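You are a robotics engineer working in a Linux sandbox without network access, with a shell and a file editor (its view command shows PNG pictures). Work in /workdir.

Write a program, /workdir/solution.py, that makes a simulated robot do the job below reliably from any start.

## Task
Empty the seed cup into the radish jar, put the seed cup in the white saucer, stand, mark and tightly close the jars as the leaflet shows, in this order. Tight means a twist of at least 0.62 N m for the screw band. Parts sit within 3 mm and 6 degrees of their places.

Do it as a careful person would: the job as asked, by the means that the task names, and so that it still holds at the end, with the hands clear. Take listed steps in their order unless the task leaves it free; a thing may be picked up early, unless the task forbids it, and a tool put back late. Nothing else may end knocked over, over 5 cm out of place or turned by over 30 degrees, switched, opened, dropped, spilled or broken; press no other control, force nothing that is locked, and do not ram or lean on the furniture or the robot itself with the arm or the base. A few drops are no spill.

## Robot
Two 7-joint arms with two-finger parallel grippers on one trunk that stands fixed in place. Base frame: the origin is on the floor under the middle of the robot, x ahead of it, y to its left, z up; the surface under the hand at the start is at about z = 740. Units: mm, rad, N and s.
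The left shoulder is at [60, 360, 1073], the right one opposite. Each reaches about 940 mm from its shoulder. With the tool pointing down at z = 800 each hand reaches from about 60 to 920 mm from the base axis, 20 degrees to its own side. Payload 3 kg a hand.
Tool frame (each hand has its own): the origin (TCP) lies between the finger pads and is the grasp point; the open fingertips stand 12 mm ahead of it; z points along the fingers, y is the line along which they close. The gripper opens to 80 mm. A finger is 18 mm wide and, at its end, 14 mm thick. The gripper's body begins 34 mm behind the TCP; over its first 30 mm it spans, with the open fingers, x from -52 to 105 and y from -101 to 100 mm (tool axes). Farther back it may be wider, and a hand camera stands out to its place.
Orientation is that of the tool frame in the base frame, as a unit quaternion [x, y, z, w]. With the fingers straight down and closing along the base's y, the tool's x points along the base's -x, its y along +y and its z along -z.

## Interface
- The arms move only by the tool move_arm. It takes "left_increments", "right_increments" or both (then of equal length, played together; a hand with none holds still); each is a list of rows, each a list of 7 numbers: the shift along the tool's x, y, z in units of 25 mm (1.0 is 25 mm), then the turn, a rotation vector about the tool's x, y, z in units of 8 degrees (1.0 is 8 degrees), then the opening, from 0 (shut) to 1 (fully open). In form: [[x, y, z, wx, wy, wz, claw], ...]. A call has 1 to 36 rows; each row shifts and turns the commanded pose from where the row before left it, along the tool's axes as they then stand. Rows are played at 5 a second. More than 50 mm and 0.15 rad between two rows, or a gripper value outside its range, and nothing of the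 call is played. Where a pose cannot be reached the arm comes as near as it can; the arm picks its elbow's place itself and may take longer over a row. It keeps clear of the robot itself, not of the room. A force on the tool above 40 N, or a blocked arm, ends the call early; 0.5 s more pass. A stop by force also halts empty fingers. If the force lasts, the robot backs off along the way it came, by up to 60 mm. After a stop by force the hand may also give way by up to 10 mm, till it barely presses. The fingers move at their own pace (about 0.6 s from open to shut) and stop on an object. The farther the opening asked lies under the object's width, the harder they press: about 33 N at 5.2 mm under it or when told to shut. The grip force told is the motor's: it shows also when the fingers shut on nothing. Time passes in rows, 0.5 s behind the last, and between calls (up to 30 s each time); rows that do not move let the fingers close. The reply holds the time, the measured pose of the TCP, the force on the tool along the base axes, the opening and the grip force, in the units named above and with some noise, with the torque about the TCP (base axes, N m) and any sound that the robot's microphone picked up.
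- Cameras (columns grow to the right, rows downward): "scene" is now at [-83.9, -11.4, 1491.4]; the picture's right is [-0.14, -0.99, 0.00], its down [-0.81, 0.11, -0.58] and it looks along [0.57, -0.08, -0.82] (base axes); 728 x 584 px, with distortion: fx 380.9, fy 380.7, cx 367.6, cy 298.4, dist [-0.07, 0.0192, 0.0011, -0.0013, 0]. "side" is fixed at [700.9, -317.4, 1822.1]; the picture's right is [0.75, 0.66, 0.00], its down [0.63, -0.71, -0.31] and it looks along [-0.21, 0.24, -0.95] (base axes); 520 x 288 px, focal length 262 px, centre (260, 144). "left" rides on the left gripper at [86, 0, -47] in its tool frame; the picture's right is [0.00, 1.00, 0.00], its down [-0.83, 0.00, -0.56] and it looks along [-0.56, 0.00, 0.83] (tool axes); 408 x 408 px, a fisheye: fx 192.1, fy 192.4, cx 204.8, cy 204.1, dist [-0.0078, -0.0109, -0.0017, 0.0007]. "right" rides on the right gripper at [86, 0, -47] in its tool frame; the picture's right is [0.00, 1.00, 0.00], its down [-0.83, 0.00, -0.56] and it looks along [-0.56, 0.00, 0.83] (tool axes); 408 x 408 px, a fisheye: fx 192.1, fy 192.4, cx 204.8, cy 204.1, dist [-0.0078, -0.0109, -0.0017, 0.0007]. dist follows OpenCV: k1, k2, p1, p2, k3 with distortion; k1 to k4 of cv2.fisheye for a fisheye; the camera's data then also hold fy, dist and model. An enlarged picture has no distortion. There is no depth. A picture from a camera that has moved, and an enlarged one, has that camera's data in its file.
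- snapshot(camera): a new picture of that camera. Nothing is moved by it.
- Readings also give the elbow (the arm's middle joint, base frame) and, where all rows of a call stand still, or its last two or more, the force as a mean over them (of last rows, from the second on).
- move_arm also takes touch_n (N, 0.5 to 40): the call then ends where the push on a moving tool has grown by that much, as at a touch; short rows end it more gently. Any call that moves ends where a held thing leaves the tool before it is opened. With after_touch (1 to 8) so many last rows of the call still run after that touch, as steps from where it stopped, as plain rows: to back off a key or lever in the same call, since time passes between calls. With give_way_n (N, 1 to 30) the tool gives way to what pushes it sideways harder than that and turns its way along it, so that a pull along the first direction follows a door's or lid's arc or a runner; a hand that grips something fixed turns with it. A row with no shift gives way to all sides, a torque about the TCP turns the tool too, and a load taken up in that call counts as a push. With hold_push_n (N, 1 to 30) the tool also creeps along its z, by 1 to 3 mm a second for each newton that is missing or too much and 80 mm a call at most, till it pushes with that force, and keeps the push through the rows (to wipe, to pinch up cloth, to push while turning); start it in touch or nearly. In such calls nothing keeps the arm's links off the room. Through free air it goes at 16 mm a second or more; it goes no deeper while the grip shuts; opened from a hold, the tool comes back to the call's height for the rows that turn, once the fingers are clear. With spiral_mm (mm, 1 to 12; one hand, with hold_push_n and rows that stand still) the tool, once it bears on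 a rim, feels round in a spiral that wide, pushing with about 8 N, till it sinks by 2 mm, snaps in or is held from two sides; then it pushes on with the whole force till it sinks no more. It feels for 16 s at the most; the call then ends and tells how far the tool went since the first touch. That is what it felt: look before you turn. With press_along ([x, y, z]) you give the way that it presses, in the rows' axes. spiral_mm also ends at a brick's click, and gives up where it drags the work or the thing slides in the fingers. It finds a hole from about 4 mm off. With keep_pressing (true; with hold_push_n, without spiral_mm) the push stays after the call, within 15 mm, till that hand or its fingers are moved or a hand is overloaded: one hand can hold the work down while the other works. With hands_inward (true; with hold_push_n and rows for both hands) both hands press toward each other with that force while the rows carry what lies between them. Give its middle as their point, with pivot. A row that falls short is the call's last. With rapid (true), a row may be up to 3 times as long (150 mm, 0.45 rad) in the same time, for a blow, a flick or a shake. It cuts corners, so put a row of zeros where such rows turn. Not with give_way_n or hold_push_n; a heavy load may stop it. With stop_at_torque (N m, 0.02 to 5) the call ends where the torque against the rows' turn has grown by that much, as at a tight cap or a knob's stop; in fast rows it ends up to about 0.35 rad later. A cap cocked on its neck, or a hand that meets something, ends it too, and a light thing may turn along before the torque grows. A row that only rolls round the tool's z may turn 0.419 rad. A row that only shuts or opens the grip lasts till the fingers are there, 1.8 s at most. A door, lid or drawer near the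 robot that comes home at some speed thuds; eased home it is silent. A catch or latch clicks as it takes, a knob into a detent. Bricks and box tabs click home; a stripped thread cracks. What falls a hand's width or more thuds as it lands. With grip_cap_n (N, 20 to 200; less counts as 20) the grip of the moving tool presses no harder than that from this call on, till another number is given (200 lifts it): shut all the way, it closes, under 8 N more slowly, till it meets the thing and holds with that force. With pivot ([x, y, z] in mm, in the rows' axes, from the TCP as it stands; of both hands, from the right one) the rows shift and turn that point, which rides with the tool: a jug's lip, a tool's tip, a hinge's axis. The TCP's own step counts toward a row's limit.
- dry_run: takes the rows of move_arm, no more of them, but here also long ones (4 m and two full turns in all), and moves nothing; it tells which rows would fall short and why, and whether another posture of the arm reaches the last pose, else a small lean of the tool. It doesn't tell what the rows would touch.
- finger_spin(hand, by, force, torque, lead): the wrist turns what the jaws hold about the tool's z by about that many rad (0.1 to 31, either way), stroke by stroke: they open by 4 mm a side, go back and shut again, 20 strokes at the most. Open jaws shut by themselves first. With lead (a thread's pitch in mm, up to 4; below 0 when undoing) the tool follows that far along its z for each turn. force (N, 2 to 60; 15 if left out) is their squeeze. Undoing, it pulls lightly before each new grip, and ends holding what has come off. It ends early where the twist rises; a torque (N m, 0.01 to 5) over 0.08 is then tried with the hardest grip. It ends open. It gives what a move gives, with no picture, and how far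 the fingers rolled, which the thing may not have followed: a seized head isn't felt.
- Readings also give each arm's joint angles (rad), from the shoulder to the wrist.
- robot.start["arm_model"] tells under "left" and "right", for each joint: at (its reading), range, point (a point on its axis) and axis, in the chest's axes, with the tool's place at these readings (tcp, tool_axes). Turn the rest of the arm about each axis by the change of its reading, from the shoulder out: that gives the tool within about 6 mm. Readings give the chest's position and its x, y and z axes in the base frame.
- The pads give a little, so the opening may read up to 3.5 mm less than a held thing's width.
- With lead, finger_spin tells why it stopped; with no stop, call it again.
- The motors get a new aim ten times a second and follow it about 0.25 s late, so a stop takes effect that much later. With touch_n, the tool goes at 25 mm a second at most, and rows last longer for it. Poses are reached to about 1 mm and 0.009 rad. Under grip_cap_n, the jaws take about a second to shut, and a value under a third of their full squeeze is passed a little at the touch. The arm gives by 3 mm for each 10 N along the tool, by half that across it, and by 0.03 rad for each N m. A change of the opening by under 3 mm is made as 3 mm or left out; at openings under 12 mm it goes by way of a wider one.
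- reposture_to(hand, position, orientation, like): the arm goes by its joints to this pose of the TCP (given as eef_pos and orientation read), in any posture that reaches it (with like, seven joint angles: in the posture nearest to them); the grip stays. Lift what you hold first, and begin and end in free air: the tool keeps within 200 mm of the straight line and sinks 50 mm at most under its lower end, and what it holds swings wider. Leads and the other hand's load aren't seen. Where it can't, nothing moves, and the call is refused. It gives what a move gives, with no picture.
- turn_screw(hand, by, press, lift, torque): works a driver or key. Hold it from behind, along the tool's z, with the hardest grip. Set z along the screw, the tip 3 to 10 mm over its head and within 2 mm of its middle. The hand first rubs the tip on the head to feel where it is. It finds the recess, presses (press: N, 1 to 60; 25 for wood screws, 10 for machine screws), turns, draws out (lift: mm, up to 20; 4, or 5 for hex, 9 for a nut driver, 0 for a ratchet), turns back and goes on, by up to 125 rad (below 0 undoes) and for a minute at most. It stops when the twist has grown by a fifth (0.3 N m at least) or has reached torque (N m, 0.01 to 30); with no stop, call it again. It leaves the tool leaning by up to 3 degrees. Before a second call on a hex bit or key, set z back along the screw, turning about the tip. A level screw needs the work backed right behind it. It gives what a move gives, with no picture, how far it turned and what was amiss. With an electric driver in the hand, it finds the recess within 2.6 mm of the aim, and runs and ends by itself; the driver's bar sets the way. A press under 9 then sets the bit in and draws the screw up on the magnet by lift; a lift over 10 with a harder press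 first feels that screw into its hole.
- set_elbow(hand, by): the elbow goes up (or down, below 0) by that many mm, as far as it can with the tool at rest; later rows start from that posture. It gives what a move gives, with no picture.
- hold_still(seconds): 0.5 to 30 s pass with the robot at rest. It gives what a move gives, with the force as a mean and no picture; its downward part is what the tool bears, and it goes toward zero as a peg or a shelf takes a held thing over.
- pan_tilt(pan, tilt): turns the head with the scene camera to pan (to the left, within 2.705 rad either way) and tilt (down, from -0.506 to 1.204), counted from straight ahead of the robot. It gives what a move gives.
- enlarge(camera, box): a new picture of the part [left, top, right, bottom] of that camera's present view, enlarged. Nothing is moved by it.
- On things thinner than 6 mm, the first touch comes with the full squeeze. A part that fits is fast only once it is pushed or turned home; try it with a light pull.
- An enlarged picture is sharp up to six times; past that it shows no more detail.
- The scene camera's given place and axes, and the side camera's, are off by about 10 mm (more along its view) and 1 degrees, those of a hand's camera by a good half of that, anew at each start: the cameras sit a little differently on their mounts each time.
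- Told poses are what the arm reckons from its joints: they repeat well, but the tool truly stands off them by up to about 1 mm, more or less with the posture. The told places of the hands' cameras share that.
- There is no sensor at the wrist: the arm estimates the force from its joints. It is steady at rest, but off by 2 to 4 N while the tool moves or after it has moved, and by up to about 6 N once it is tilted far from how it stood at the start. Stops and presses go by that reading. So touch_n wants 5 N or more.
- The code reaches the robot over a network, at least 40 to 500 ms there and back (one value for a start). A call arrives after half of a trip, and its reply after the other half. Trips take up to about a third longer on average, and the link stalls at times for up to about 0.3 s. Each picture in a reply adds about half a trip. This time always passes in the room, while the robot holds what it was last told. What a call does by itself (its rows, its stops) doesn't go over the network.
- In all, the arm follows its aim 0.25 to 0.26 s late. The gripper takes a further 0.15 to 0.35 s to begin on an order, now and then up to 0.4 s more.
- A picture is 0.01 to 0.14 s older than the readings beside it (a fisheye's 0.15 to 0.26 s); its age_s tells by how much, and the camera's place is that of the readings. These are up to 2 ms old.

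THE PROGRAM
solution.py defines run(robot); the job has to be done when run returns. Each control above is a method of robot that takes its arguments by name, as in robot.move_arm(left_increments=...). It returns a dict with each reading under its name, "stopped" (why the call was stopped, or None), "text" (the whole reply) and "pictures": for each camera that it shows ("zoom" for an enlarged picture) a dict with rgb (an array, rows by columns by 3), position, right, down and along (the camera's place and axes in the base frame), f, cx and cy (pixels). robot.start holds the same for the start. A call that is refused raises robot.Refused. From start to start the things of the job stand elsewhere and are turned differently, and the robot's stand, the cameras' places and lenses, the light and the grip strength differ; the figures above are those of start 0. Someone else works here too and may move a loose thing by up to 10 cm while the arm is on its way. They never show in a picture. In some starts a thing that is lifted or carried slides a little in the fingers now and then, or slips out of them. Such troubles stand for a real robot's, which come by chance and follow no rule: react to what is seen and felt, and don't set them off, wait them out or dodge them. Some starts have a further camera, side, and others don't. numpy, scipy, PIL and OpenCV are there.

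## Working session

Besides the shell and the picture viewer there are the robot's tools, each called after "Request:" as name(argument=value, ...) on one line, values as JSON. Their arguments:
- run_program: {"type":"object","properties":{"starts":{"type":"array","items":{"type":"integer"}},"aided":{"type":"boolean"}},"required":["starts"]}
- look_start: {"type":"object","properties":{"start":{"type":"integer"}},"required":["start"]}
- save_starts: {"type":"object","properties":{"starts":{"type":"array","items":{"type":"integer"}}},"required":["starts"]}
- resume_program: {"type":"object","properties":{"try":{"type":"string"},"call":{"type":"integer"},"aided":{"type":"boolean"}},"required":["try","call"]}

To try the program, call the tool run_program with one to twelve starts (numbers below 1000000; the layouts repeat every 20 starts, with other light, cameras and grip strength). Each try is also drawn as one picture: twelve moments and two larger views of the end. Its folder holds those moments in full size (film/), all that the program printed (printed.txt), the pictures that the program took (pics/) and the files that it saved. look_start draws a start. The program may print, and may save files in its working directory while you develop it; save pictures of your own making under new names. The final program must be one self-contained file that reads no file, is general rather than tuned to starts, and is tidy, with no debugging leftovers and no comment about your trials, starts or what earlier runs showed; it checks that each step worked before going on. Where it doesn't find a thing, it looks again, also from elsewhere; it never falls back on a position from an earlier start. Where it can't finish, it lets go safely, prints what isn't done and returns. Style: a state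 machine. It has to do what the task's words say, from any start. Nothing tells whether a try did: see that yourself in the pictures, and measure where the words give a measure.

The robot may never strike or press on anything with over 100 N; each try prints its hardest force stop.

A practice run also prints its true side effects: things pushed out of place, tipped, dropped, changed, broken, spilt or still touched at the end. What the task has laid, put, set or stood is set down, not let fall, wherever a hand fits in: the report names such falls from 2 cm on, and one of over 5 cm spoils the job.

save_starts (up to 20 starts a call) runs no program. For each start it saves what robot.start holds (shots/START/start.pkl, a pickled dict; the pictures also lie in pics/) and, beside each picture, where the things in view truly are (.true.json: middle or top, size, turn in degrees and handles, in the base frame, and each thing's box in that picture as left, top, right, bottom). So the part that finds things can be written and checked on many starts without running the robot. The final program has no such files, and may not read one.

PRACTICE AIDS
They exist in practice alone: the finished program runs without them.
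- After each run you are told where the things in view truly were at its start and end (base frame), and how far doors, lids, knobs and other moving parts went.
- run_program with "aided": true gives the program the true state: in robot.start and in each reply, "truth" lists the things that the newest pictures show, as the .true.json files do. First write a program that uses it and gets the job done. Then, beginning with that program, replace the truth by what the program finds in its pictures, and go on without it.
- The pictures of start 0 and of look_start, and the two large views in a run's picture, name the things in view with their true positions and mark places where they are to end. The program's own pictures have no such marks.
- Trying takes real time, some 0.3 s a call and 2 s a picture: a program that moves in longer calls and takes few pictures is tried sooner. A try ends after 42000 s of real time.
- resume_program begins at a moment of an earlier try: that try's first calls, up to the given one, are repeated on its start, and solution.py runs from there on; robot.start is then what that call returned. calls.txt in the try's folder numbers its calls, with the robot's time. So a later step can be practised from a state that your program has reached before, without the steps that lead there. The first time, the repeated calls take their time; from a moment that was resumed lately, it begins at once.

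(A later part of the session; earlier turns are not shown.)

```bash
cd /workdir && wc -l src/*.py && cat src/10_head.py src/20_arm.py src/30_things.py
```

```text
   76 src/10_head.py
  192 src/20_arm.py
  100 src/30_things.py
  219 src/40_see.py
   74 src/50_plan.py
  148 src/60_scene.py
  291 src/70_work.py
  467 src/80_job.py
 1567 total
"""Sprouting jars: pour the seed, then stand, mark and tightly close the three jars.

Lengths are in mm and angles in degrees, in the base frame. A pose of a hand is
(x, y, z, yaw, lean): at yaw 0 and lean 0 the fingers point down and the hand's camera
is on the robot's side; a positive lean swings the fingers away from the camera's side.
"""
import copy
from functools import partial
from itertools import islice, product

import cv2
import numpy as np
from scipy.ndimage import map_coordinates
from scipy.optimize import least_squares, minimize
from scipy.spatial.transform import Rotation

TABLE = 740.0


class Trouble(Exception):
    """A step did not work."""


def first(items):
    return next(iter(items), None)


def heading(angle):
    """Level unit vectors (x, y) at these angles."""
    angle = np.radians(angle)
    return np.stack([np.cos(angle), np.sin(angle)], -1)


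def bearing(vector):
    return np.degrees(np.arctan2(vector[1], vector[0]))


def wrap(angle, period=360.0):
    return (angle + period / 2) % period - period / 2


def tool_axes(yaw, lean):
    """Rotation matrices of the tool frame."""
    yaw, lean = np.broadcast_arrays(np.radians(yaw), np.radians(lean))
    cy, sy, cl, sl = np.cos(yaw), np.sin(yaw), np.cos(lean), np.sin(lean)
    rows = [[-cy * cl, -sy, cy * sl], [-sy * cl, cy, sy * sl], [-sl, 0 * cy, -cl]]
    return np.stack([np.stack(row, -1) for row in rows], -2)


def pose(xy, z, yaw, lean=0.0):
    """Poses from their parts, which may be arrays."""
    xy = np.asarray(xy, float)
    return np.stack(np.broadcast_arrays(xy[..., 0], xy[..., 1], z, yaw, lean), -1).astype(float)


def lifted(xy, z):
    return pose(xy, z, 0)[..., :3]


def at_height(poses, z):
    poses = np.array(poses, float)
    poses[..., 2] = z
    return poses


def subdivide(ways, step, turn):
    """Evenly spaced poses along ways (way, corner, 5), without the first corner."""
    parts = []
    for k in range(ways.shape[1] - 1):
        leg = ways[:, k + 1] - ways[:, k]
        count = max(np.linalg.norm(leg[:, :3], axis=1).max() / step,
                    np.linalg.norm(leg[:, 3:], axis=1).max() / turn, 1.0)
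        share = np.linspace(0, 1, int(np.ceil(count)) + 1)[1:]
        parts.append(ways[:, k, None] + share[:, None] * leg[:, None])
    return np.concatenate(parts, 1)


# ---------------------------------------------------------------- arms and hands

# Joint angles at a hand's home. With the elbow out, the wrist is freer to lean the hand forward.
ELBOW_UP = np.array([0, -0.36, -0.09, 2.32, -0.03, 1.18, -1.11])
ELBOW_OUT = np.array([0.7, -0.48, -0.68, 2.31, -0.32, 1.23, -0.87])


class Arm:
    """Kinematics of one arm, to foresee how it will follow a way."""

    def __init__(self, start, name):
        model = start["arm_model"][name]
        chest = np.array(start["chest axes"], float).T
        origin = np.array(start["chest position"], float)
        self.rest = np.array(model["at"], float)
        self.limits = np.array(model["range"], float)
        self.limits[3, 0] = 0.68  # keeps the elbow from straightening
        self.points = np.array(model["point"]) @ chest.T + origin
        self.axes = np.array(model["axis"]) @ chest.T
        self.axes /= np.linalg.norm(self.axes, axis=1)[:, None]
        self.tcp = chest @ model["tcp"] + origin
        self.tool = chest @ np.array(model["tool_axes"]).T
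        self.skews = [np.cross(np.eye(3), axis) for axis in self.axes]

    def forward(self, joints):
        """TCP, tool axes, joint points and joint axes for rows of joint angles."""
        turn, shift = np.tile(np.eye(3), (len(joints), 1, 1)), np.zeros((len(joints), 3))
        points, axes = [], []
        for point, axis, skew, angle in zip(self.points, self.axes, self.skews, (joints - self.rest).T):
            points.append(turn @ point + shift)
            axes.append(turn @ axis)
            angle = angle[:, None, None]
            turn = turn @ (np.eye(3) + np.sin(angle) * skew + (1 - np.cos(angle)) * (skew @ skew))
            shift = points[-1] - turn @ point
        return turn @ self.tcp + shift, turn @ self.tool, np.stack(points, 1), np.stack(axes, 1)

    def follow(self, joints, poses):
        """Follows poses (way, step, 5) by the least joint motion.

        Gives the joint angles, the wrist's and the elbow's places and the miss at each step.
        """
        joints = np.tile(joints, (len(poses), 1)).astype(float)
        track, links, misses = [], [], []
        for goal in poses.transpose(1, 0, 2):
            wanted = tool_axes(goal[:, 3], goal[:, 4])
            for _ in range(3):
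                tcp, tool, points, axes = self.forward(joints)
                twist = np.cross(tool, wanted, axis=1).sum(2) / 2
                error = np.hstack([(goal[:, :3] - tcp) / 1000, twist])
                jac = np.concatenate([np.cross(axes, (tcp[:, None] - points) / 1000), axes], 2)
                gram = jac.transpose(0, 2, 1) @ jac + 1e-4 * np.eye(6)
                joints = joints + np.clip(jac @ np.linalg.solve(gram, error[..., None]), -0.3, 0.3)[..., 0]
            track.append(joints)
            links.append(points[:, [5, 3]])
            misses.append(1000 * np.linalg.norm(error[:, :3], axis=1))
        return np.stack(track, 1), np.stack(links, 1), np.stack(misses, 1)

    def stretch(self, poses):
        """Least distance from the shoulder to the wrist at these poses (719 at full stretch)."""
        along = tool_axes(poses[..., 3], poses[..., 4])[..., 2]
        reach = poses[..., :3] - 207 * along - self.points[1]
        axial = (reach * along).sum(-1)
        return np.hypot(axial, np.sqrt((reach ** 2).sum(-1) - axial ** 2) - 88)


class Hand:
    """Moves one hand along ways of poses and keeps its readings."""

    def __init__(self, robot, name):
        self.robot, self.name = robot, name
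        self.side = 1 if name == "left" else -1
        self.arm = Arm(robot.start, name)
        self.opening = 80.0
        self.held, self.origin = None, None  # the load, and the pose at which it was gripped
        self.hang, self.width = 0.0, 0.0  # how far the load hangs under the TCP, and the gap on it
        self.mount = np.zeros(6)
        self.home = pose((500, 400 * self.side), 1120, -60 * self.side)
        self.yaws = -60 * self.side + np.arange(-210.0, 211, 15)
        self.read(robot.start)
        self.aim_at, self.aim_axes = self.at, self.axes
        self.goal = pose(self.at[:2], self.at[2], bearing(self.axes[:, 1]) - 90)
        self.lens = robot.start["pictures"][name]
        self.lens_axes = np.array([self.lens[k] for k in ("right", "down", "along")]) @ self.axes
        self.lens_told = (self.lens["position"] - self.at) @ self.axes

    @property
    def lens_at(self):
        """The camera's place in the tool frame."""
        return self.lens_told + self.mount[:3] @ self.lens_axes

    def look(self, points):
        """An enlarged picture that shows these points."""
        lens = self.lens
        seen = ((points - self.at) @ self.axes - self.lens_at) @ self.lens_axes.T
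        aside = np.linalg.norm(seen[:, :2], axis=1, keepdims=True)
        pixels = [lens["cx"], lens["cy"]] + lens["f"] * np.arctan2(aside, seen[:, 2:]) * seen[:, :2] / aside
        frame = np.clip([pixels.min(0), pixels.max(0)], 0, lens["rgb"].shape[1::-1])
        reply = self.robot.enlarge(camera=self.name, box=[int(v) for v in frame.ravel()])
        return View(reply["pictures"]["zoom"]).corrected(self.mount)

    def look_at(self, xy, z, span):
        """An enlarged picture of a level disc round a place."""
        return self.look(lifted(xy + span * heading(np.arange(0, 360, 30)), z))

    def unload(self):
        """Gives up the load."""
        thing, self.held, self.hang = self.held, None, 0.0
        return thing

    def strayed(self):
        """Whether the arm stands otherwise than if it had come straight from its home."""
        track = self.arm.follow(ELBOW_UP, subdivide(np.array([[self.home, self.goal]]), 25, 8))[0]
        return np.abs(track[0, -1] - self.joints).max() > 0.6

    def read(self, reply):
        self.at = np.array(reply[self.name + "_eef_pos"], float)
        self.axes = Rotation.from_quat(reply[self.name + "_orientation"]).as_matrix()
        self.joints = np.array(reply[self.name + "_joint angles"], float)
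        self.force = np.array(reply[self.name + "_contact_force"], float)
        self.moment = np.array(reply[self.name + "_moment"], float)
        self.gap = float(reply[self.name + "_finger_gap"])
        self.reply = reply

    def sync(self):
        """Takes the measured pose for the one that the next rows start from."""
        self.aim_at, self.aim_axes = self.at, self.axes
        yaw = self.goal[3] + wrap(bearing(self.axes[:, 1]) - 90 - self.goal[3])
        self.goal = pose(self.at[:2], self.at[2], yaw, np.degrees(np.arctan2(-self.axes[2, 0], -self.axes[2, 2])))

    def play(self, rows, **options):
        rows = [[float(v) for v in row] + [float(np.clip(self.opening / 80, 0, 1))] for row in rows]
        self.read(self.robot.move_arm(**{self.name + "_increments": rows}, **options))
        return self.reply["stopped"]

    def move(self, *corners, step=40.0, turn=8.0, **options):
        """Goes through the corners; tells why it stopped early, if it did."""
        poses = subdivide(np.array([[self.goal, *corners]], float), step, turn)[0]
        for part in np.array_split(poses, int(np.ceil(len(poses) / 36))):
            rows = []
            for place, axes in zip(part[:, :3], tool_axes(part[:, 3], part[:, 4])):
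                twist = Rotation.from_matrix(self.aim_axes.T @ axes).as_rotvec(degrees=True)
                rows.append([*(self.aim_axes.T @ (place - self.aim_at) / 25), *(twist / 8)])
                self.aim_at, self.aim_axes = place, axes
            self.goal = part[-1]
            stopped = self.play(rows, **options)
            if stopped or "out of reach" in self.reply["text"]:
                self.sync()
                return stopped or "out of reach"
        return None

    def go(self, *corners, **options):
        """Goes through the corners, where nothing should be in the way."""
        stopped = self.move(*corners, **options)
        if stopped:
            raise Trouble(f"the {self.name} hand was {stopped}")

    def reposture(self, goal, joints):
        """Goes to a pose by the joints, into the posture nearest to these angles."""
        orientation = Rotation.from_matrix(tool_axes(*goal[3:])).as_quat()
        self.read(self.robot.reposture_to(hand=self.name, position=goal[:3].tolist(), orientation=orientation.tolist(),
                                          like=joints.tolist()))
        self.sync()

    def roll(self, angle, rate=20.0, **options):
        """Turns about the fingers' axis, clockwise as seen from behind them."""
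        count = int(np.ceil(abs(angle) / rate))
        self.aim_axes = self.aim_axes @ Rotation.from_euler("z", angle, degrees=True).as_matrix()
        self.goal = self.goal - [0, 0, 0, angle, 0]
        stopped = self.play([[0, 0, 0, 0, 0, angle / count / 8]] * count, **options)
        if stopped or "hold_push_n" in options:
            self.sync()
        return stopped

    def rest(self, rows=3):
        self.play([[0] * 6] * rows)

    def jaws(self, opening, **options):
        self.opening = opening
        self.play([[0] * 6], **options)

    def trim(self, goal):
        """Goes to a pose in free air and corrects it by its measured error."""
        self.go(goal, step=20)
        for gain in (0.8, 0.5):
            wanted = tool_axes(goal[3], goal[4])
            shift = goal[:3] - self.at
            twist = Rotation.from_matrix(self.axes.T @ wanted).as_rotvec(degrees=True)
            if np.linalg.norm(shift) < 0.4 and np.linalg.norm(twist) < 0.3:
                break
            self.play([[*(gain * wanted.T @ shift / 25), *(gain * twist / 8)]])


# ---------------------------------------------------------------- the things of the job

SEEDS = ("radish", "mung", "lentil")  # from left to right, seen from the stand's slots
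BOARD_FLOOR, BOARD_RIM = TABLE + 6, TABLE + 10
STAND_TOP, WELL_FLOOR, RACK_TOP = TABLE + 34, TABLE + 12, TABLE + 28
HEIGHT = {"jar": 105, "closed jar": 114, "cup": 34, "saucer": 15, "screen": 13, "band": 20, "marker": 48, "stand": 34}
RADIUS = {"jar": 29, "closed jar": 29, "cup": 20, "saucer": 46.5, "screen": 24.5, "band": 28}
WELL_DEPTH = STAND_TOP - WELL_FLOOR
LABEL_TOP = 76.5  # over a jar's foot
WELL_RADIUS, WELL_PITCH = 30.25, 86
STAND_HALF = np.array([56.0, 132.0])
BOARD_HALF = np.array([155.0, 135.0])


class Thing:
    """Something on the table. Its own x axis (at the angle turn) points away from its front."""

    def __init__(self, kind, xy=(0, 0), turn=0.0, seed=None):
        self.kind, self.seed = kind, seed
        self.xy, self.turn, self.foot = np.array(xy, float), turn, TABLE
        self.seen = None  # where the head's camera has seen it, till a hand's camera measures it
        self.measured, self.placed = False, False

    def __str__(self):
        return f"{self.seed} {self.kind}" if self.seed else self.kind

    @property
    def top(self):
        return self.foot + HEIGHT[self.kind]

    def rests_at(self, xy, foot):
        self.xy, self.foot, self.seen, self.measured = np.array(xy), foot, None, True

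    def spot(self, back, left):
        """The place of a point given in the thing's own axes."""
        return self.xy + back * heading(self.turn) + left * heading(self.turn + 90)

    def own(self, xy):
        """Places in the thing's own axes."""
        return (xy - self.xy) @ heading(np.array([self.turn, self.turn + 90])).T

    def well(self, seed):
        return self.spot(14, WELL_PITCH * (1 - SEEDS.index(seed)))

    def slot(self, seed):
        return self.spot(-42, WELL_PITCH * (1 - SEEDS.index(seed)))

    def blocks(self):
        """Upright blocks (x, y, turn, half depth, half width, rounding, top) that enclose it."""
        def block(back, left, depth, width, top):
            return (*self.spot(back, left), self.turn, depth, width, 0, top)

        if self.kind in RADIUS:
            return [(*self.xy, 0, 0, 0, RADIUS[self.kind], self.top)]
        if self.kind == "marker":
            return [block(0, 0, 2, 22, self.top)]
        if self.kind == "stand":
            return [block(0, 0, *STAND_HALF, STAND_TOP)]
        if self.kind == "leaflet":
            return [block(95, 0, 95 - 16 * k, 212, TABLE + 53 * (k + 1)) for k in range(5)]
        depth, width = BOARD_HALF
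        rims = [block(s * (depth - 2), 0, 2, width, BOARD_RIM) for s in (1, -1)]
        rims += [block(0, s * (width - 2), depth, 2, BOARD_RIM) for s in (1, -1)]
        rack = [block(100, 0, 11, 110, RACK_TOP)] if self.kind == "band board" else []
        return [block(0, 0, depth, width, BOARD_FLOOR)] + rims + rack


def ring(radius, start=0, end=360):
    """Points and normals along an arc."""
    normals = heading(np.linspace(start, end, int(radius * (end - start) / 60) + 4, endpoint=False))
    return radius * normals, normals


def line(start, end):
    """Points and normals along a line."""
    start, end = np.array(start, float), np.array(end, float)
    points = np.linspace(start, end, int(np.linalg.norm(end - start)) + 2)
    return points, np.tile(heading(bearing(end - start) - 90), (len(points), 1))


def box(depth, width):
    """Points and normals round a rectangle with these half sides."""
    corners = [(depth, -width), (depth, width), (-depth, width), (-depth, -width)]
    return joined(line(corners[k - 1], corners[k]) for k in range(4))


def joined(outlines):
    return tuple(np.vstack(part) for part in zip(*outlines))


def laid(outline, xy=(0, 0), turn=0.0):
    axes = heading(np.array([turn, turn + 90]))
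    return outline[0] @ axes + xy, outline[1] @ axes


def in_a_row(outline, back):
    """An outline repeated at the stand's three stations."""
    return joined(laid(outline, (back, WELL_PITCH * k)) for k in (1, 0, -1))
```

```bash
cd /workdir && cat src/40_see.py
```

```text
# ---------------------------------------------------------------- pictures

def soft(value, edge, width):
    """0 below the edge and 1 above it, with a ramp of this width."""
    return np.clip((value - edge) / width + 0.5, 0, 1)


class View:
    """A picture without distortion and its camera."""

    def __init__(self, picture):
        self.at = np.array(picture["position"], float)
        self.axes = np.array([picture[k] for k in ("right", "down", "along")], float)
        self.f, self.centre = float(picture["f"]), np.array([picture["cx"], picture["cy"]], float)
        self.logs = cv2.GaussianBlur(np.log(picture["rgb"].astype(np.float32) + 6), (0, 0), 0.6)

    def corrected(self, mount):
        """The same view from a camera that is shifted (mm) and turned (degrees) on its mount."""
        view = copy.copy(self)
        view.at = self.at + mount[:3] @ self.axes
        view.axes = Rotation.from_rotvec(mount[3:], degrees=True).as_matrix() @ self.axes
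        return view

    def without_shading(self):
        """The same view with nothing but its colours, so that shadows show no edges."""
        view = copy.copy(self)
        view.logs = (self.logs - self.logs.mean(-1, keepdims=True)) / 2
        return view

    def project(self, points):
        seen = (points - self.at) @ self.axes.T
        return self.centre + self.f * seen[..., :2] / np.maximum(seen[..., 2:], 1e-3)

    def meet(self, pixels, z):
        """Where the rays through these pixels meet a level plane."""
        rays = (pixels - self.centre) / self.f @ self.axes[:2] + self.axes[2]
        return self.at[:2] + rays[..., :2] * (z - self.at[2]) / rays[..., 2:]

    def sample(self, points):
        """Logarithms of the colours at a 2-d array of points; NaN outside the picture."""
        return cv2.remap(self.logs, self.project(points).astype(np.float32), None, cv2.INTER_LINEAR,
                         borderMode=cv2.BORDER_CONSTANT, borderValue=(np.nan,) * 3)


def tones(logs):
    """Redness, yellowness and brightness."""
    return np.stack([logs[..., 0] - logs[..., 1], logs[..., 1] - logs[..., 2], logs.mean(-1)], -1)


def paint(tone, name):
    """How well tones, taken against the table's, match a colour: 0 to 1."""
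    red, yellow, bright = np.moveaxis(tone, -1, 0)
    if name == "radish":
        return soft(red - yellow, 0.7, 0.4)
    if name == "mung":
        return soft(-red, 0.22, 0.2) * soft(yellow, 0.22, 0.2)
    if name == "lentil":
        return soft(red, 0.4, 0.15) * soft(red + yellow, 0.98, 0.25) * soft(yellow - red, -0.22, 0.2)
    if name == "wood":
        return soft(red, 0.15, 0.1) * soft(yellow, 0.14, 0.1) * soft(-red, -0.7, 0.2)
    if name == "white":
        return soft(bright, 0.15, 0.3) * soft(-yellow, -0.15, 0.1) * soft(red, 0.03, 0.06) * soft(-red, -0.3, 0.1)
    if name == "dark":
        return soft(-bright, 0.5, 0.6) * soft(-red, -0.8, 0.2)
    return soft(-abs(red), -0.1, 0.08) * soft(-abs(yellow), -0.15, 0.1)


class Chart:
    """Views laid flat on level planes, where outlines and colours are looked for."""

    def __init__(self, views, low, high, cell):
        self.views, self.cell = views, cell
        self.xy = np.stack(np.meshgrid(*(np.arange(a, b, cell) for a, b in zip(low, high)), indexing="ij"), -1)
        self.table = np.zeros(3, np.float32)
        self.layers, self.edge_layers, self.paints = {}, {}, {}

    def layer(self, z):
        if z not in self.layers:
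            points = lifted(self.xy, z)
            logs = np.full(points.shape, np.nan, np.float32)
            for view in self.views:
                logs = np.where(np.isnan(logs), view.sample(points), logs)
            self.layers[z] = logs
        return self.layers[z]

    def edges(self, z):
        """Edge directions as doubled angles, of strength 0 to 1."""
        if z not in self.edge_layers:
            gx, gy = (np.nan_to_num(cv2.Sobel(self.layer(z), cv2.CV_32F, k, 1 - k, scale=1 / 8)) for k in (0, 1))
            power = (gx ** 2 + gy ** 2).sum(-1) + 0.04 ** 2
            self.edge_layers[z] = [cv2.GaussianBlur(part.sum(-1) / power, (0, 0), 0.8)
                                   for part in (gx ** 2 - gy ** 2, 2 * gx * gy)]
        return self.edge_layers[z]

    def gather(self, values, points, weights=1.0):
        """For each place, the mean of the values at the points round it."""
        half = int(np.abs(points).max() / self.cell) + 2
        kernel = np.zeros((2 * half + 1,) * 2, np.float32)
        np.add.at(kernel, tuple(np.round(points / self.cell).astype(int).T + half), weights / len(points))
        return cv2.filter2D(values, -1, kernel, borderType=cv2.BORDER_CONSTANT)

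    def outline(self, z, outline):
        points, (nx, ny) = outline[0], outline[1].T
        along, across = self.edges(z)
        return self.gather(along, points, nx ** 2 - ny ** 2) + self.gather(across, points, 2 * nx * ny)

    def colour(self, z, name, outline):
        if (z, name) not in self.paints:
            values = np.nan_to_num(paint(tones(self.layer(z)) - self.table, name)).astype(np.float32)
            if name in SEEDS:  # fill in the lettering
                values = cv2.morphologyEx(values, cv2.MORPH_CLOSE, np.ones((5, 5), np.uint8))
            self.paints[z, name] = values
        return self.gather(self.paints[z, name], outline[0])

    def near(self, xy, radius):
        return np.linalg.norm(self.xy - xy, axis=-1) < radius

    def peak(self, scores):
        """The best score and its place."""
        best = np.unravel_index(np.argmax(scores), scores.shape)
        return float(scores[best]), self.xy[best].copy()

    def best_turn(self, scoring, turns):
        """The best score, place and turn."""
        return max(((*self.peak(scoring(turn)), turn) for turn in turns), key=lambda found: found[0])


class Survey(Chart):
    """Finds the things roughly, in pictures taken from the robot's side."""

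    def __init__(self, views):
        super().__init__(views, (330, -620), (1040, 620), 2.0)
        tone = tones(self.layer(TABLE))[(self.xy[..., 0] > 430) & (self.xy[..., 0] < 850)]
        tone = tone[~np.isnan(tone[:, 0])]
        low, high = np.percentile(tone[:, 0], [10, 35])
        self.table = np.median(tone[(tone[:, 0] >= low) & (tone[:, 0] <= high)], axis=0)

    def board(self, side):
        def scoring(turn):
            rim, inside, outside = (laid(box(*(BOARD_HALF + d)), turn=turn) for d in (-1, -10, 10))
            scores = (self.outline(BOARD_RIM, rim) + self.colour(BOARD_RIM, "wood", inside)
                      - self.colour(BOARD_RIM, "wood", outside))
            return np.where(self.xy[..., 1] * side > 120, scores, 0)

        turn = self.best_turn(scoring, np.arange(-28.0, 29, 4))[2]
        return self.best_turn(scoring, turn + np.arange(-3.0, 3.1, 1))

    def leaflet(self):
        def scoring(turn):
            foot, inside, outside = (laid(line((d, -205), (d, 205)), turn=turn) for d in (0, 12, -12))
            beside = laid(joined(line((20, s * 235), (90, s * 245)) for s in (1, -1)), turn=turn)
            return (self.outline(TABLE, foot) / 2 + self.colour(TABLE, "white", inside)
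                    - self.colour(TABLE, "white", outside) - self.colour(TABLE, "white", beside) / 2)

        return self.best_turn(scoring, np.arange(-24.0, 25, 3))

    def stand(self):
        def scoring(turn):
            wells, sides, slots = (laid(part, turn=turn) for part in (
                in_a_row(ring(WELL_RADIUS), 14), box(*STAND_HALF), in_a_row(line((0, -6), (0, 6)), -42)))
            return (self.outline(STAND_TOP, wells) + self.outline(STAND_TOP, sides) / 2
                    + self.colour(STAND_TOP, "dark", slots) / 2)

        turn = self.best_turn(scoring, np.arange(-180.0, 180, 4))[2]
        return self.best_turn(scoring, turn + np.add.outer([0, 180], np.arange(-3.0, 3.1, 1)).ravel())

    def scores(self, kind, foot, seed=None):
        """How much each place looks like a thing of this kind with its foot at this height."""
        top = foot + HEIGHT[kind]
        if kind == "saucer":
            return self.outline(top, ring(46.5)) + self.colour(top, "white", joined(map(ring, (15, 30, 40))))
        if kind == "screen":
            return (self.outline(top, ring(24.5)) + self.outline(top, ring(17.9)) / 2
                    + self.colour(top, "white", ring(21)) - self.colour(top, "white", ring(32))
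                    - 2 * self.colour(top, "dark", ring(13)))
        if kind == "band":
            return (self.outline(top, ring(28)) + self.outline(top, ring(19))
                    + self.colour(top, "dark", ring(13, -60, 60)) / 2 - self.colour(top, "white", ring(12)))
        if kind == "cup":
            return (self.outline(top, ring(20)) / 2 + self.colour(top, "radish", ring(18))
                    + self.colour(top - 20, "radish", ring(19, 130, 230)) / 2 - self.colour(top, "radish", ring(30, -80, 80)))
        if kind == "marker":
            face, beside = line((0, -19), (0, 19)), joined(line((0, s * 27), (0, s * 36)) for s in (1, -1))
            return (sum(self.colour(top - d, seed, face) for d in (3, 21)) + self.colour(top - 12, seed, face) / 2
                    - self.colour(top - 12, seed, beside) - self.colour(top + 8, seed, face))
        front = ring(29, 110, 250)
        label = sum(self.colour(foot + z, seed, front) for z in (55, 62, 69)) / 3
        mouth = self.outline(top, ring(23 if kind == "jar" else 28))
        return 2 * label - sum(self.colour(foot + z, seed, front) for z in (44, 79)) / 2 + mouth / 2


class Closeup(Chart):
    """Measures one outline exactly, in a picture taken from straight above it."""

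    def __init__(self, view, xy, span, cell=0.4):
        super().__init__([view], xy - span, xy + span, cell)
        self.middle = xy

    def fit(self, z, outline, turn, within):
        """Score, place, turn and scale of the outline, which lies near the middle."""
        def scoring(scale):
            scores = self.outline(z, laid((scale * outline[0], outline[1]), turn=turn or 0.0))
            return np.where(self.near(self.middle, within), scores, -1)

        _, xy, scale = self.best_turn(scoring, np.arange(0.94, 1.07, 0.02))
        fields = [cv2.GaussianBlur(field, (0, 0), 0.8) for field in self.edges(z)]

        def misfit(guess):
            points, normals = laid((guess[2] * outline[0], outline[1]), guess[:2], 0.0 if turn is None else guess[3])
            cells = ((points - self.xy[0, 0]) / self.cell).T
            along, across = (map_coordinates(field, cells, order=1) for field in fields)
            return -np.mean(along * (normals[:, 0] ** 2 - normals[:, 1] ** 2) + across * 2 * normals.prod(1))

        start = np.array([*xy, scale, turn or 0.0])
        simplex = np.vstack([start, start + np.diag([0.4, 0.4, 0.01, 1.5])])
        best = minimize(misfit, start, method="Nelder-Mead", options={"initial_simplex": simplex, "xatol": 0.01})
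        return -best.fun, best.x[:2], None if turn is None else best.x[3], best.x[2]
```

```bash
cd /workdir && cat src/50_plan.py src/60_scene.py
```

```text
# ---------------------------------------------------------------- ways that touch nothing

CARRY = 905.0  # height of the TCP at which the fingers clear everything but the leaflet
SURROUNDINGS = [(700, y, 0, 400, 200, 0, TABLE + 60) for y in (-780, 780)] + [(700, 0, 0, 900, 900, 0, TABLE)]


def lattice(xs, ys, zs):
    return np.stack(np.meshgrid(xs, ys, zs), -1).reshape(-1, 3)


def hand_shape(opening):
    """Points on the hand, in the tool frame."""
    across = np.linspace(-102, 102, 15)
    parts = [lattice([0], across, [-34]), lattice([-52, -40], [-25, 0, 25], [-44, -63, -82]),
             lattice([68, 87, 106], [-14, 0, 14], [-32, -50, -68]), lattice([45, 70], [0], [-90])]
    parts += [lattice([-x, x], across, [z]) for x, z in ((19, -34), (23, -58), (28, -84), (32, -110))]
    parts += [lifted(45 * heading(np.arange(0, 360, 30)), z) for z in (-110, -165)]
    parts += [lifted(90 * heading(np.arange(-96, 97, 24)), z) for z in (-120, -165)]
    for side in (1, -1):
        parts.append(lattice([-9, 0, 9], side * (opening / 2 + np.array([0, 7, 14])), [12, 0]))
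        parts.append(lattice([-11, 11], side * (opening / 2 + np.array([10, 27])), [-16, -28]))
    return np.vstack(parts)


def room(points, blocks):
    """Distance of points from the blocks. Heights are known better and count threefold."""
    least = np.full(points.shape[:-1], np.inf, np.float32)
    x, y, z = np.moveaxis(points.astype(np.float32), -1, 0)
    for bx, by, turn, depth, width, rounding, top in blocks:
        near = 3 * (z - top) < 60
        (c, s), dx, dy = heading(turn), x[near] - bx, y[near] - by
        aside = np.hypot(np.maximum(abs(c * dx + s * dy) - depth, 0), np.maximum(abs(c * dy - s * dx) - width, 0))
        least[near] = np.minimum(least[near], np.maximum(aside - rounding, 3 * (z[near] - top)))
    return np.minimum(least, 60)


def hand_room(poses, shape, blocks):
    points = np.einsum("...ij,pj->...pi", tool_axes(poses[..., 3], poses[..., 4]), shape)
    return room(points + poses[..., None, :3], blocks).min(-1)


def routes(start, *goals, height=CARRY):
    """Ways from a pose up, across and down to the first goals, and on through the others."""
    goals = np.broadcast_arrays(*(np.atleast_2d(goal) for goal in goals))
    starts = np.broadcast_to(start, goals[0].shape)
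    over = [at_height(end, np.maximum(end[:, 2], height)) for end in (starts, goals[0])]
    return np.stack([starts, *over, *goals], 1)


def rank_ways(arm, joints, ways, costs, shape, blocks, margin=5.0, reserve=0.1):
    """The ways that the arm can follow without touching anything, with their last joints, best first."""
    costs = costs + np.abs(np.diff(ways[..., 3:], axis=1)).sum((1, 2)) / 150
    stretch = arm.stretch(ways).max(1)
    clear = hand_room(ways[:, 3:], shape, blocks).min(1)
    costs = costs + np.maximum(stretch - 670, 0) / 15 + np.maximum(24 - clear, 0) / 5
    order = [k for k in np.argsort(costs) if stretch[k] < 708 and clear[k] > margin]
    for start in range(0, len(order), 16):
        batch = np.array(order[start:start + 16])
        poses = subdivide(ways[batch], 25, 8)
        track, links, miss = arm.follow(joints, poses)
        spare = np.minimum(track - arm.limits[:, 0], arm.limits[:, 1] - track).min((1, 2))
        jump = np.abs(np.diff(track, axis=1)).max((1, 2))
        forearm = links[:, :, :1] + np.linspace(0, 0.6, 4)[:, None] * np.diff(links, axis=2)
        forearm = forearm[..., None, :] + 60 * np.vstack([np.eye(3), -np.eye(3)])
        away = np.linalg.norm(poses[..., :3] - ways[batch, :1, :3], axis=2) > 60
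        clear = np.where(away, hand_room(poses, shape, blocks), 60).min(1)
        good = (spare > reserve) & (jump < 0.6) & (miss.max(1) < 3) & (clear > margin)
        good &= room(forearm, blocks).min((1, 2, 3)) > 10
        total = costs[batch] + 5 * np.maximum(0.4 - spare, 0) + 6 * np.maximum(jump - 0.2, 0)
        for k in np.argsort(total):
            if good[k]:
                yield ways[batch[k]], track[k, -1]


# ---------------------------------------------------------------- what stands where

LOOK = 195.0  # height of a hand's camera over what it measures
TOP_VIEW = {"jar": joined(map(ring, (24.9, 24.9, 20.9))), "label": ring(29.2), "cup": joined(map(ring, (20, 18.3))),
            "saucer": ring(46.6), "screen": ring(24.5), "band": joined(map(ring, (28, 19.65))),
            "well": ring(WELL_RADIUS), "marker": box(2, 21.8), "slot": box(2.5, 8.5)}
TOP_VIEW["closed jar"] = TOP_VIEW["band"]
LEAST_SCORE = {"jar": 0.7, "closed jar": 0.7, "cup": 1.1, "saucer": 1.3, "screen": 1.5, "band": 1.5, "marker": 1.3,
               "jar board": 1.0, "band board": 1.0, "leaflet": 0.7, "stand": 1.0}


class Scene:
    """Keeps track of the things, by the head's camera and by the hands' cameras."""

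    def __init__(self, robot):
        self.robot = robot
        self.head, self.pairs, self.known = None, [], []
        self.boards = [Thing("jar board"), Thing("band board")]
        self.leaflet, self.stand, self.saucer, self.cup = map(Thing, ("leaflet", "stand", "saucer", "cup"))
        self.jars, self.markers = ({seed: Thing(kind, seed=seed) for seed in SEEDS} for kind in ("jar", "marker"))
        self.screens, self.bands = ({seed: Thing(kind) for seed in SEEDS} for kind in ("screen", "band"))
        self.fixtures = [*self.boards, self.leaflet]
        self.parts = [thing for group in (self.jars, self.markers, self.screens, self.bands) for thing in group.values()]

    def loose(self):
        """The things that are not at their last places yet."""
        return [thing for thing in (self.stand, self.saucer, self.cup, *self.parts) if not thing.placed]

    def pile(self, xy):
        """The round things that stand at a place, one on the other."""
        return [thing for thing in self.known if thing.kind in RADIUS and np.linalg.norm(thing.xy - xy) < 12]

    def blocks(self, *without):
        return SURROUNDINGS + [block for thing in self.known if thing not in without for block in thing.blocks()]

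    def ground(self, xy, thing):
        """The heights on which a thing would stand at these places."""
        on_board = np.any([(abs(board.own(xy)) < BOARD_HALF).all(-1) for board in self.boards], axis=0)
        on_stand = (abs(self.stand.own(xy)) < STAND_HALF).all(-1)
        in_well = np.any([np.linalg.norm(xy - self.stand.well(seed), axis=-1) < 20 for seed in SEEDS], axis=0)
        fits = thing.kind in ("jar", "closed jar", "cup")
        return np.select([in_well & fits, on_stand, on_board], [WELL_FLOOR, STAND_TOP, BOARD_FLOOR], TABLE)[()]

    def close(self, seed):
        """A jar with its screen and its band counts as one thing from now on."""
        jar = self.jars[seed]
        jar.kind, jar.xy = "closed jar", self.bands[seed].xy
        self.known = [thing for thing in self.known if thing not in (self.screens[seed], self.bands[seed])]

    def free(self, points, *without):
        """How far places lie from all that stands up from the table and the boards, and from the table's edge."""
        edge = min(board.xy[0] for board in self.boards) - BOARD_HALF[0] - 12
        blocks = [block for block in self.blocks(*without) if block[-1] > BOARD_FLOOR]
        return np.minimum(room(lifted(points, TABLE), blocks), points[..., 0] - edge)

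    def free_places(self, thing):
        """Level places for a thing on the left half of the table, the near and open ones first."""
        spots = lattice(np.arange(460, 790, 20.0), np.arange(-40, 461, 20.0), [0])[:, :2]
        spots = spots[self.free(spots, thing) > RADIUS[thing.kind] + 20]
        tall = [other.xy for other in (self.cup, *self.jars.values()) if other is not thing]
        apart = np.linalg.norm(spots[:, None] - tall, axis=2).min(1)
        return spots[np.argsort(np.linalg.norm(spots - thing.xy, axis=1) - 2 * np.minimum(apart, 170) - np.minimum(spots[:, 1], 200))]

    def head_views(self):
        if self.head is None:
            self.robot.pan_tilt(pan=0.0, tilt=0.8)
            self.head = self.robot.snapshot(camera="scene")["pictures"]["scene"]
        whole, views = View(self.head), []
        for side in (1, -1):
            corners = np.array([(x, side * y, z) for y in (-40, 570) for x, z in ((390, TABLE), (990, TABLE), (880, 870))])
            pixels = whole.project(corners)
            frame = np.clip([pixels.min(0), pixels.max(0)], 0, self.head["rgb"].shape[1::-1])
            reply = self.robot.enlarge(camera="scene", box=[int(v) for v in frame.ravel()])
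            views.append(View(reply["pictures"]["zoom"]))
        return views

    def bias(self, xy):
        """The head camera's error at a place, and how unsure that is, from what the hands have measured."""
        def kernel(a, b):
            return 15.0 ** 2 + 0.015 ** 2 * (a - [650, 0]) @ (b - [650, 0]).T

        xy = np.atleast_2d(xy)
        if not self.pairs:
            return np.zeros(2), 16.0
        seen, true = np.array(self.pairs).transpose(1, 0, 2)
        weights = np.linalg.solve(kernel(seen, seen) + 2.5 ** 2 * np.eye(len(seen)), kernel(seen, xy))[:, 0]
        return weights @ (true - seen), float(np.sqrt(kernel(xy, xy)[0, 0] - weights @ kernel(seen, xy)[:, 0]))

    def doubt(self, thing):
        """How unsure a thing's place is."""
        if thing.seen is not None:
            return self.bias(thing.seen)[1]
        return 0.0 if thing.measured else 6.0

    def note(self, thing, seen, turn, by_head):
        """Takes over a surveyed place, unless a hand's camera has told it better."""
        xy = seen + self.bias(seen)[0] if by_head else seen
        if thing not in self.known:
            self.known.append(thing)
        elif thing.measured and np.linalg.norm(xy - thing.xy) < 12 and abs(wrap(turn - thing.turn)) < 5:
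            return
        thing.xy, thing.turn, thing.seen, thing.measured = xy, turn, seen if by_head else None, False

    def correct(self, thing, xy):
        """Takes over a measured place, and learns the head camera's error from it."""
        if thing.seen is not None and np.linalg.norm(xy - thing.xy) < 8 + 2.5 * self.doubt(thing):
            self.pairs.append((thing.seen, xy))
        thing.xy, thing.seen, thing.measured = xy, None, True
        for other in self.known:
            if other.seen is not None:
                other.xy = other.seen + self.bias(other.seen)[0]

    def search(self, chart, places, thing, others):
        """The score, place and turn of the best match for a thing, away from the others."""
        if thing in self.boards:
            return chart.board(1 if thing.kind == "jar board" else -1)
        if thing is self.leaflet:
            return chart.leaflet()
        if thing is self.stand:
            return chart.stand()
        if thing.kind == "marker":
            on_rack = (abs(self.boards[1].own(places) - [100, 0]) < [25, 110]).all(-1)
            return *chart.peak(chart.scores("marker", BOARD_FLOOR, thing.seed) * on_rack), self.boards[1].turn
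        back, aside = np.moveaxis(self.leaflet.own(places), -1, 0)
        allowed = ((back < 0) | (abs(aside) > 260)) & (abs(places[..., 1]) < 570)
        if thing.kind not in ("screen", "band"):
            allowed &= places[..., 1] > -150
        for other in others:
            allowed &= np.linalg.norm(places - other.xy, axis=-1) > 38
        feet = self.ground(places, thing)
        scores = sum(chart.scores(thing.kind, foot, thing.seed) * (feet == foot) for foot in np.unique(feet))
        return *chart.peak(scores * allowed), 0.0

    def survey(self, views, things, by_head):
        """Looks for these things in the views, and gives those that it has not found."""
        chart, missing = Survey(views), list(things)
        places = chart.xy + by_head * self.bias((650, 0))[0]
        for thing in things:
            others = [other for other in self.known if other.kind in RADIUS and other not in missing
                      and (thing, other) != (self.cup, self.saucer)]
            score, xy, turn = self.search(chart, places, thing, others)
            if score > LEAST_SCORE[thing.kind]:
                self.note(thing, xy, float(turn), by_head)
                missing.remove(thing)
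                if thing.kind in (*RADIUS, "marker"):
                    thing.foot = self.ground(thing.xy, thing)
        return missing
```

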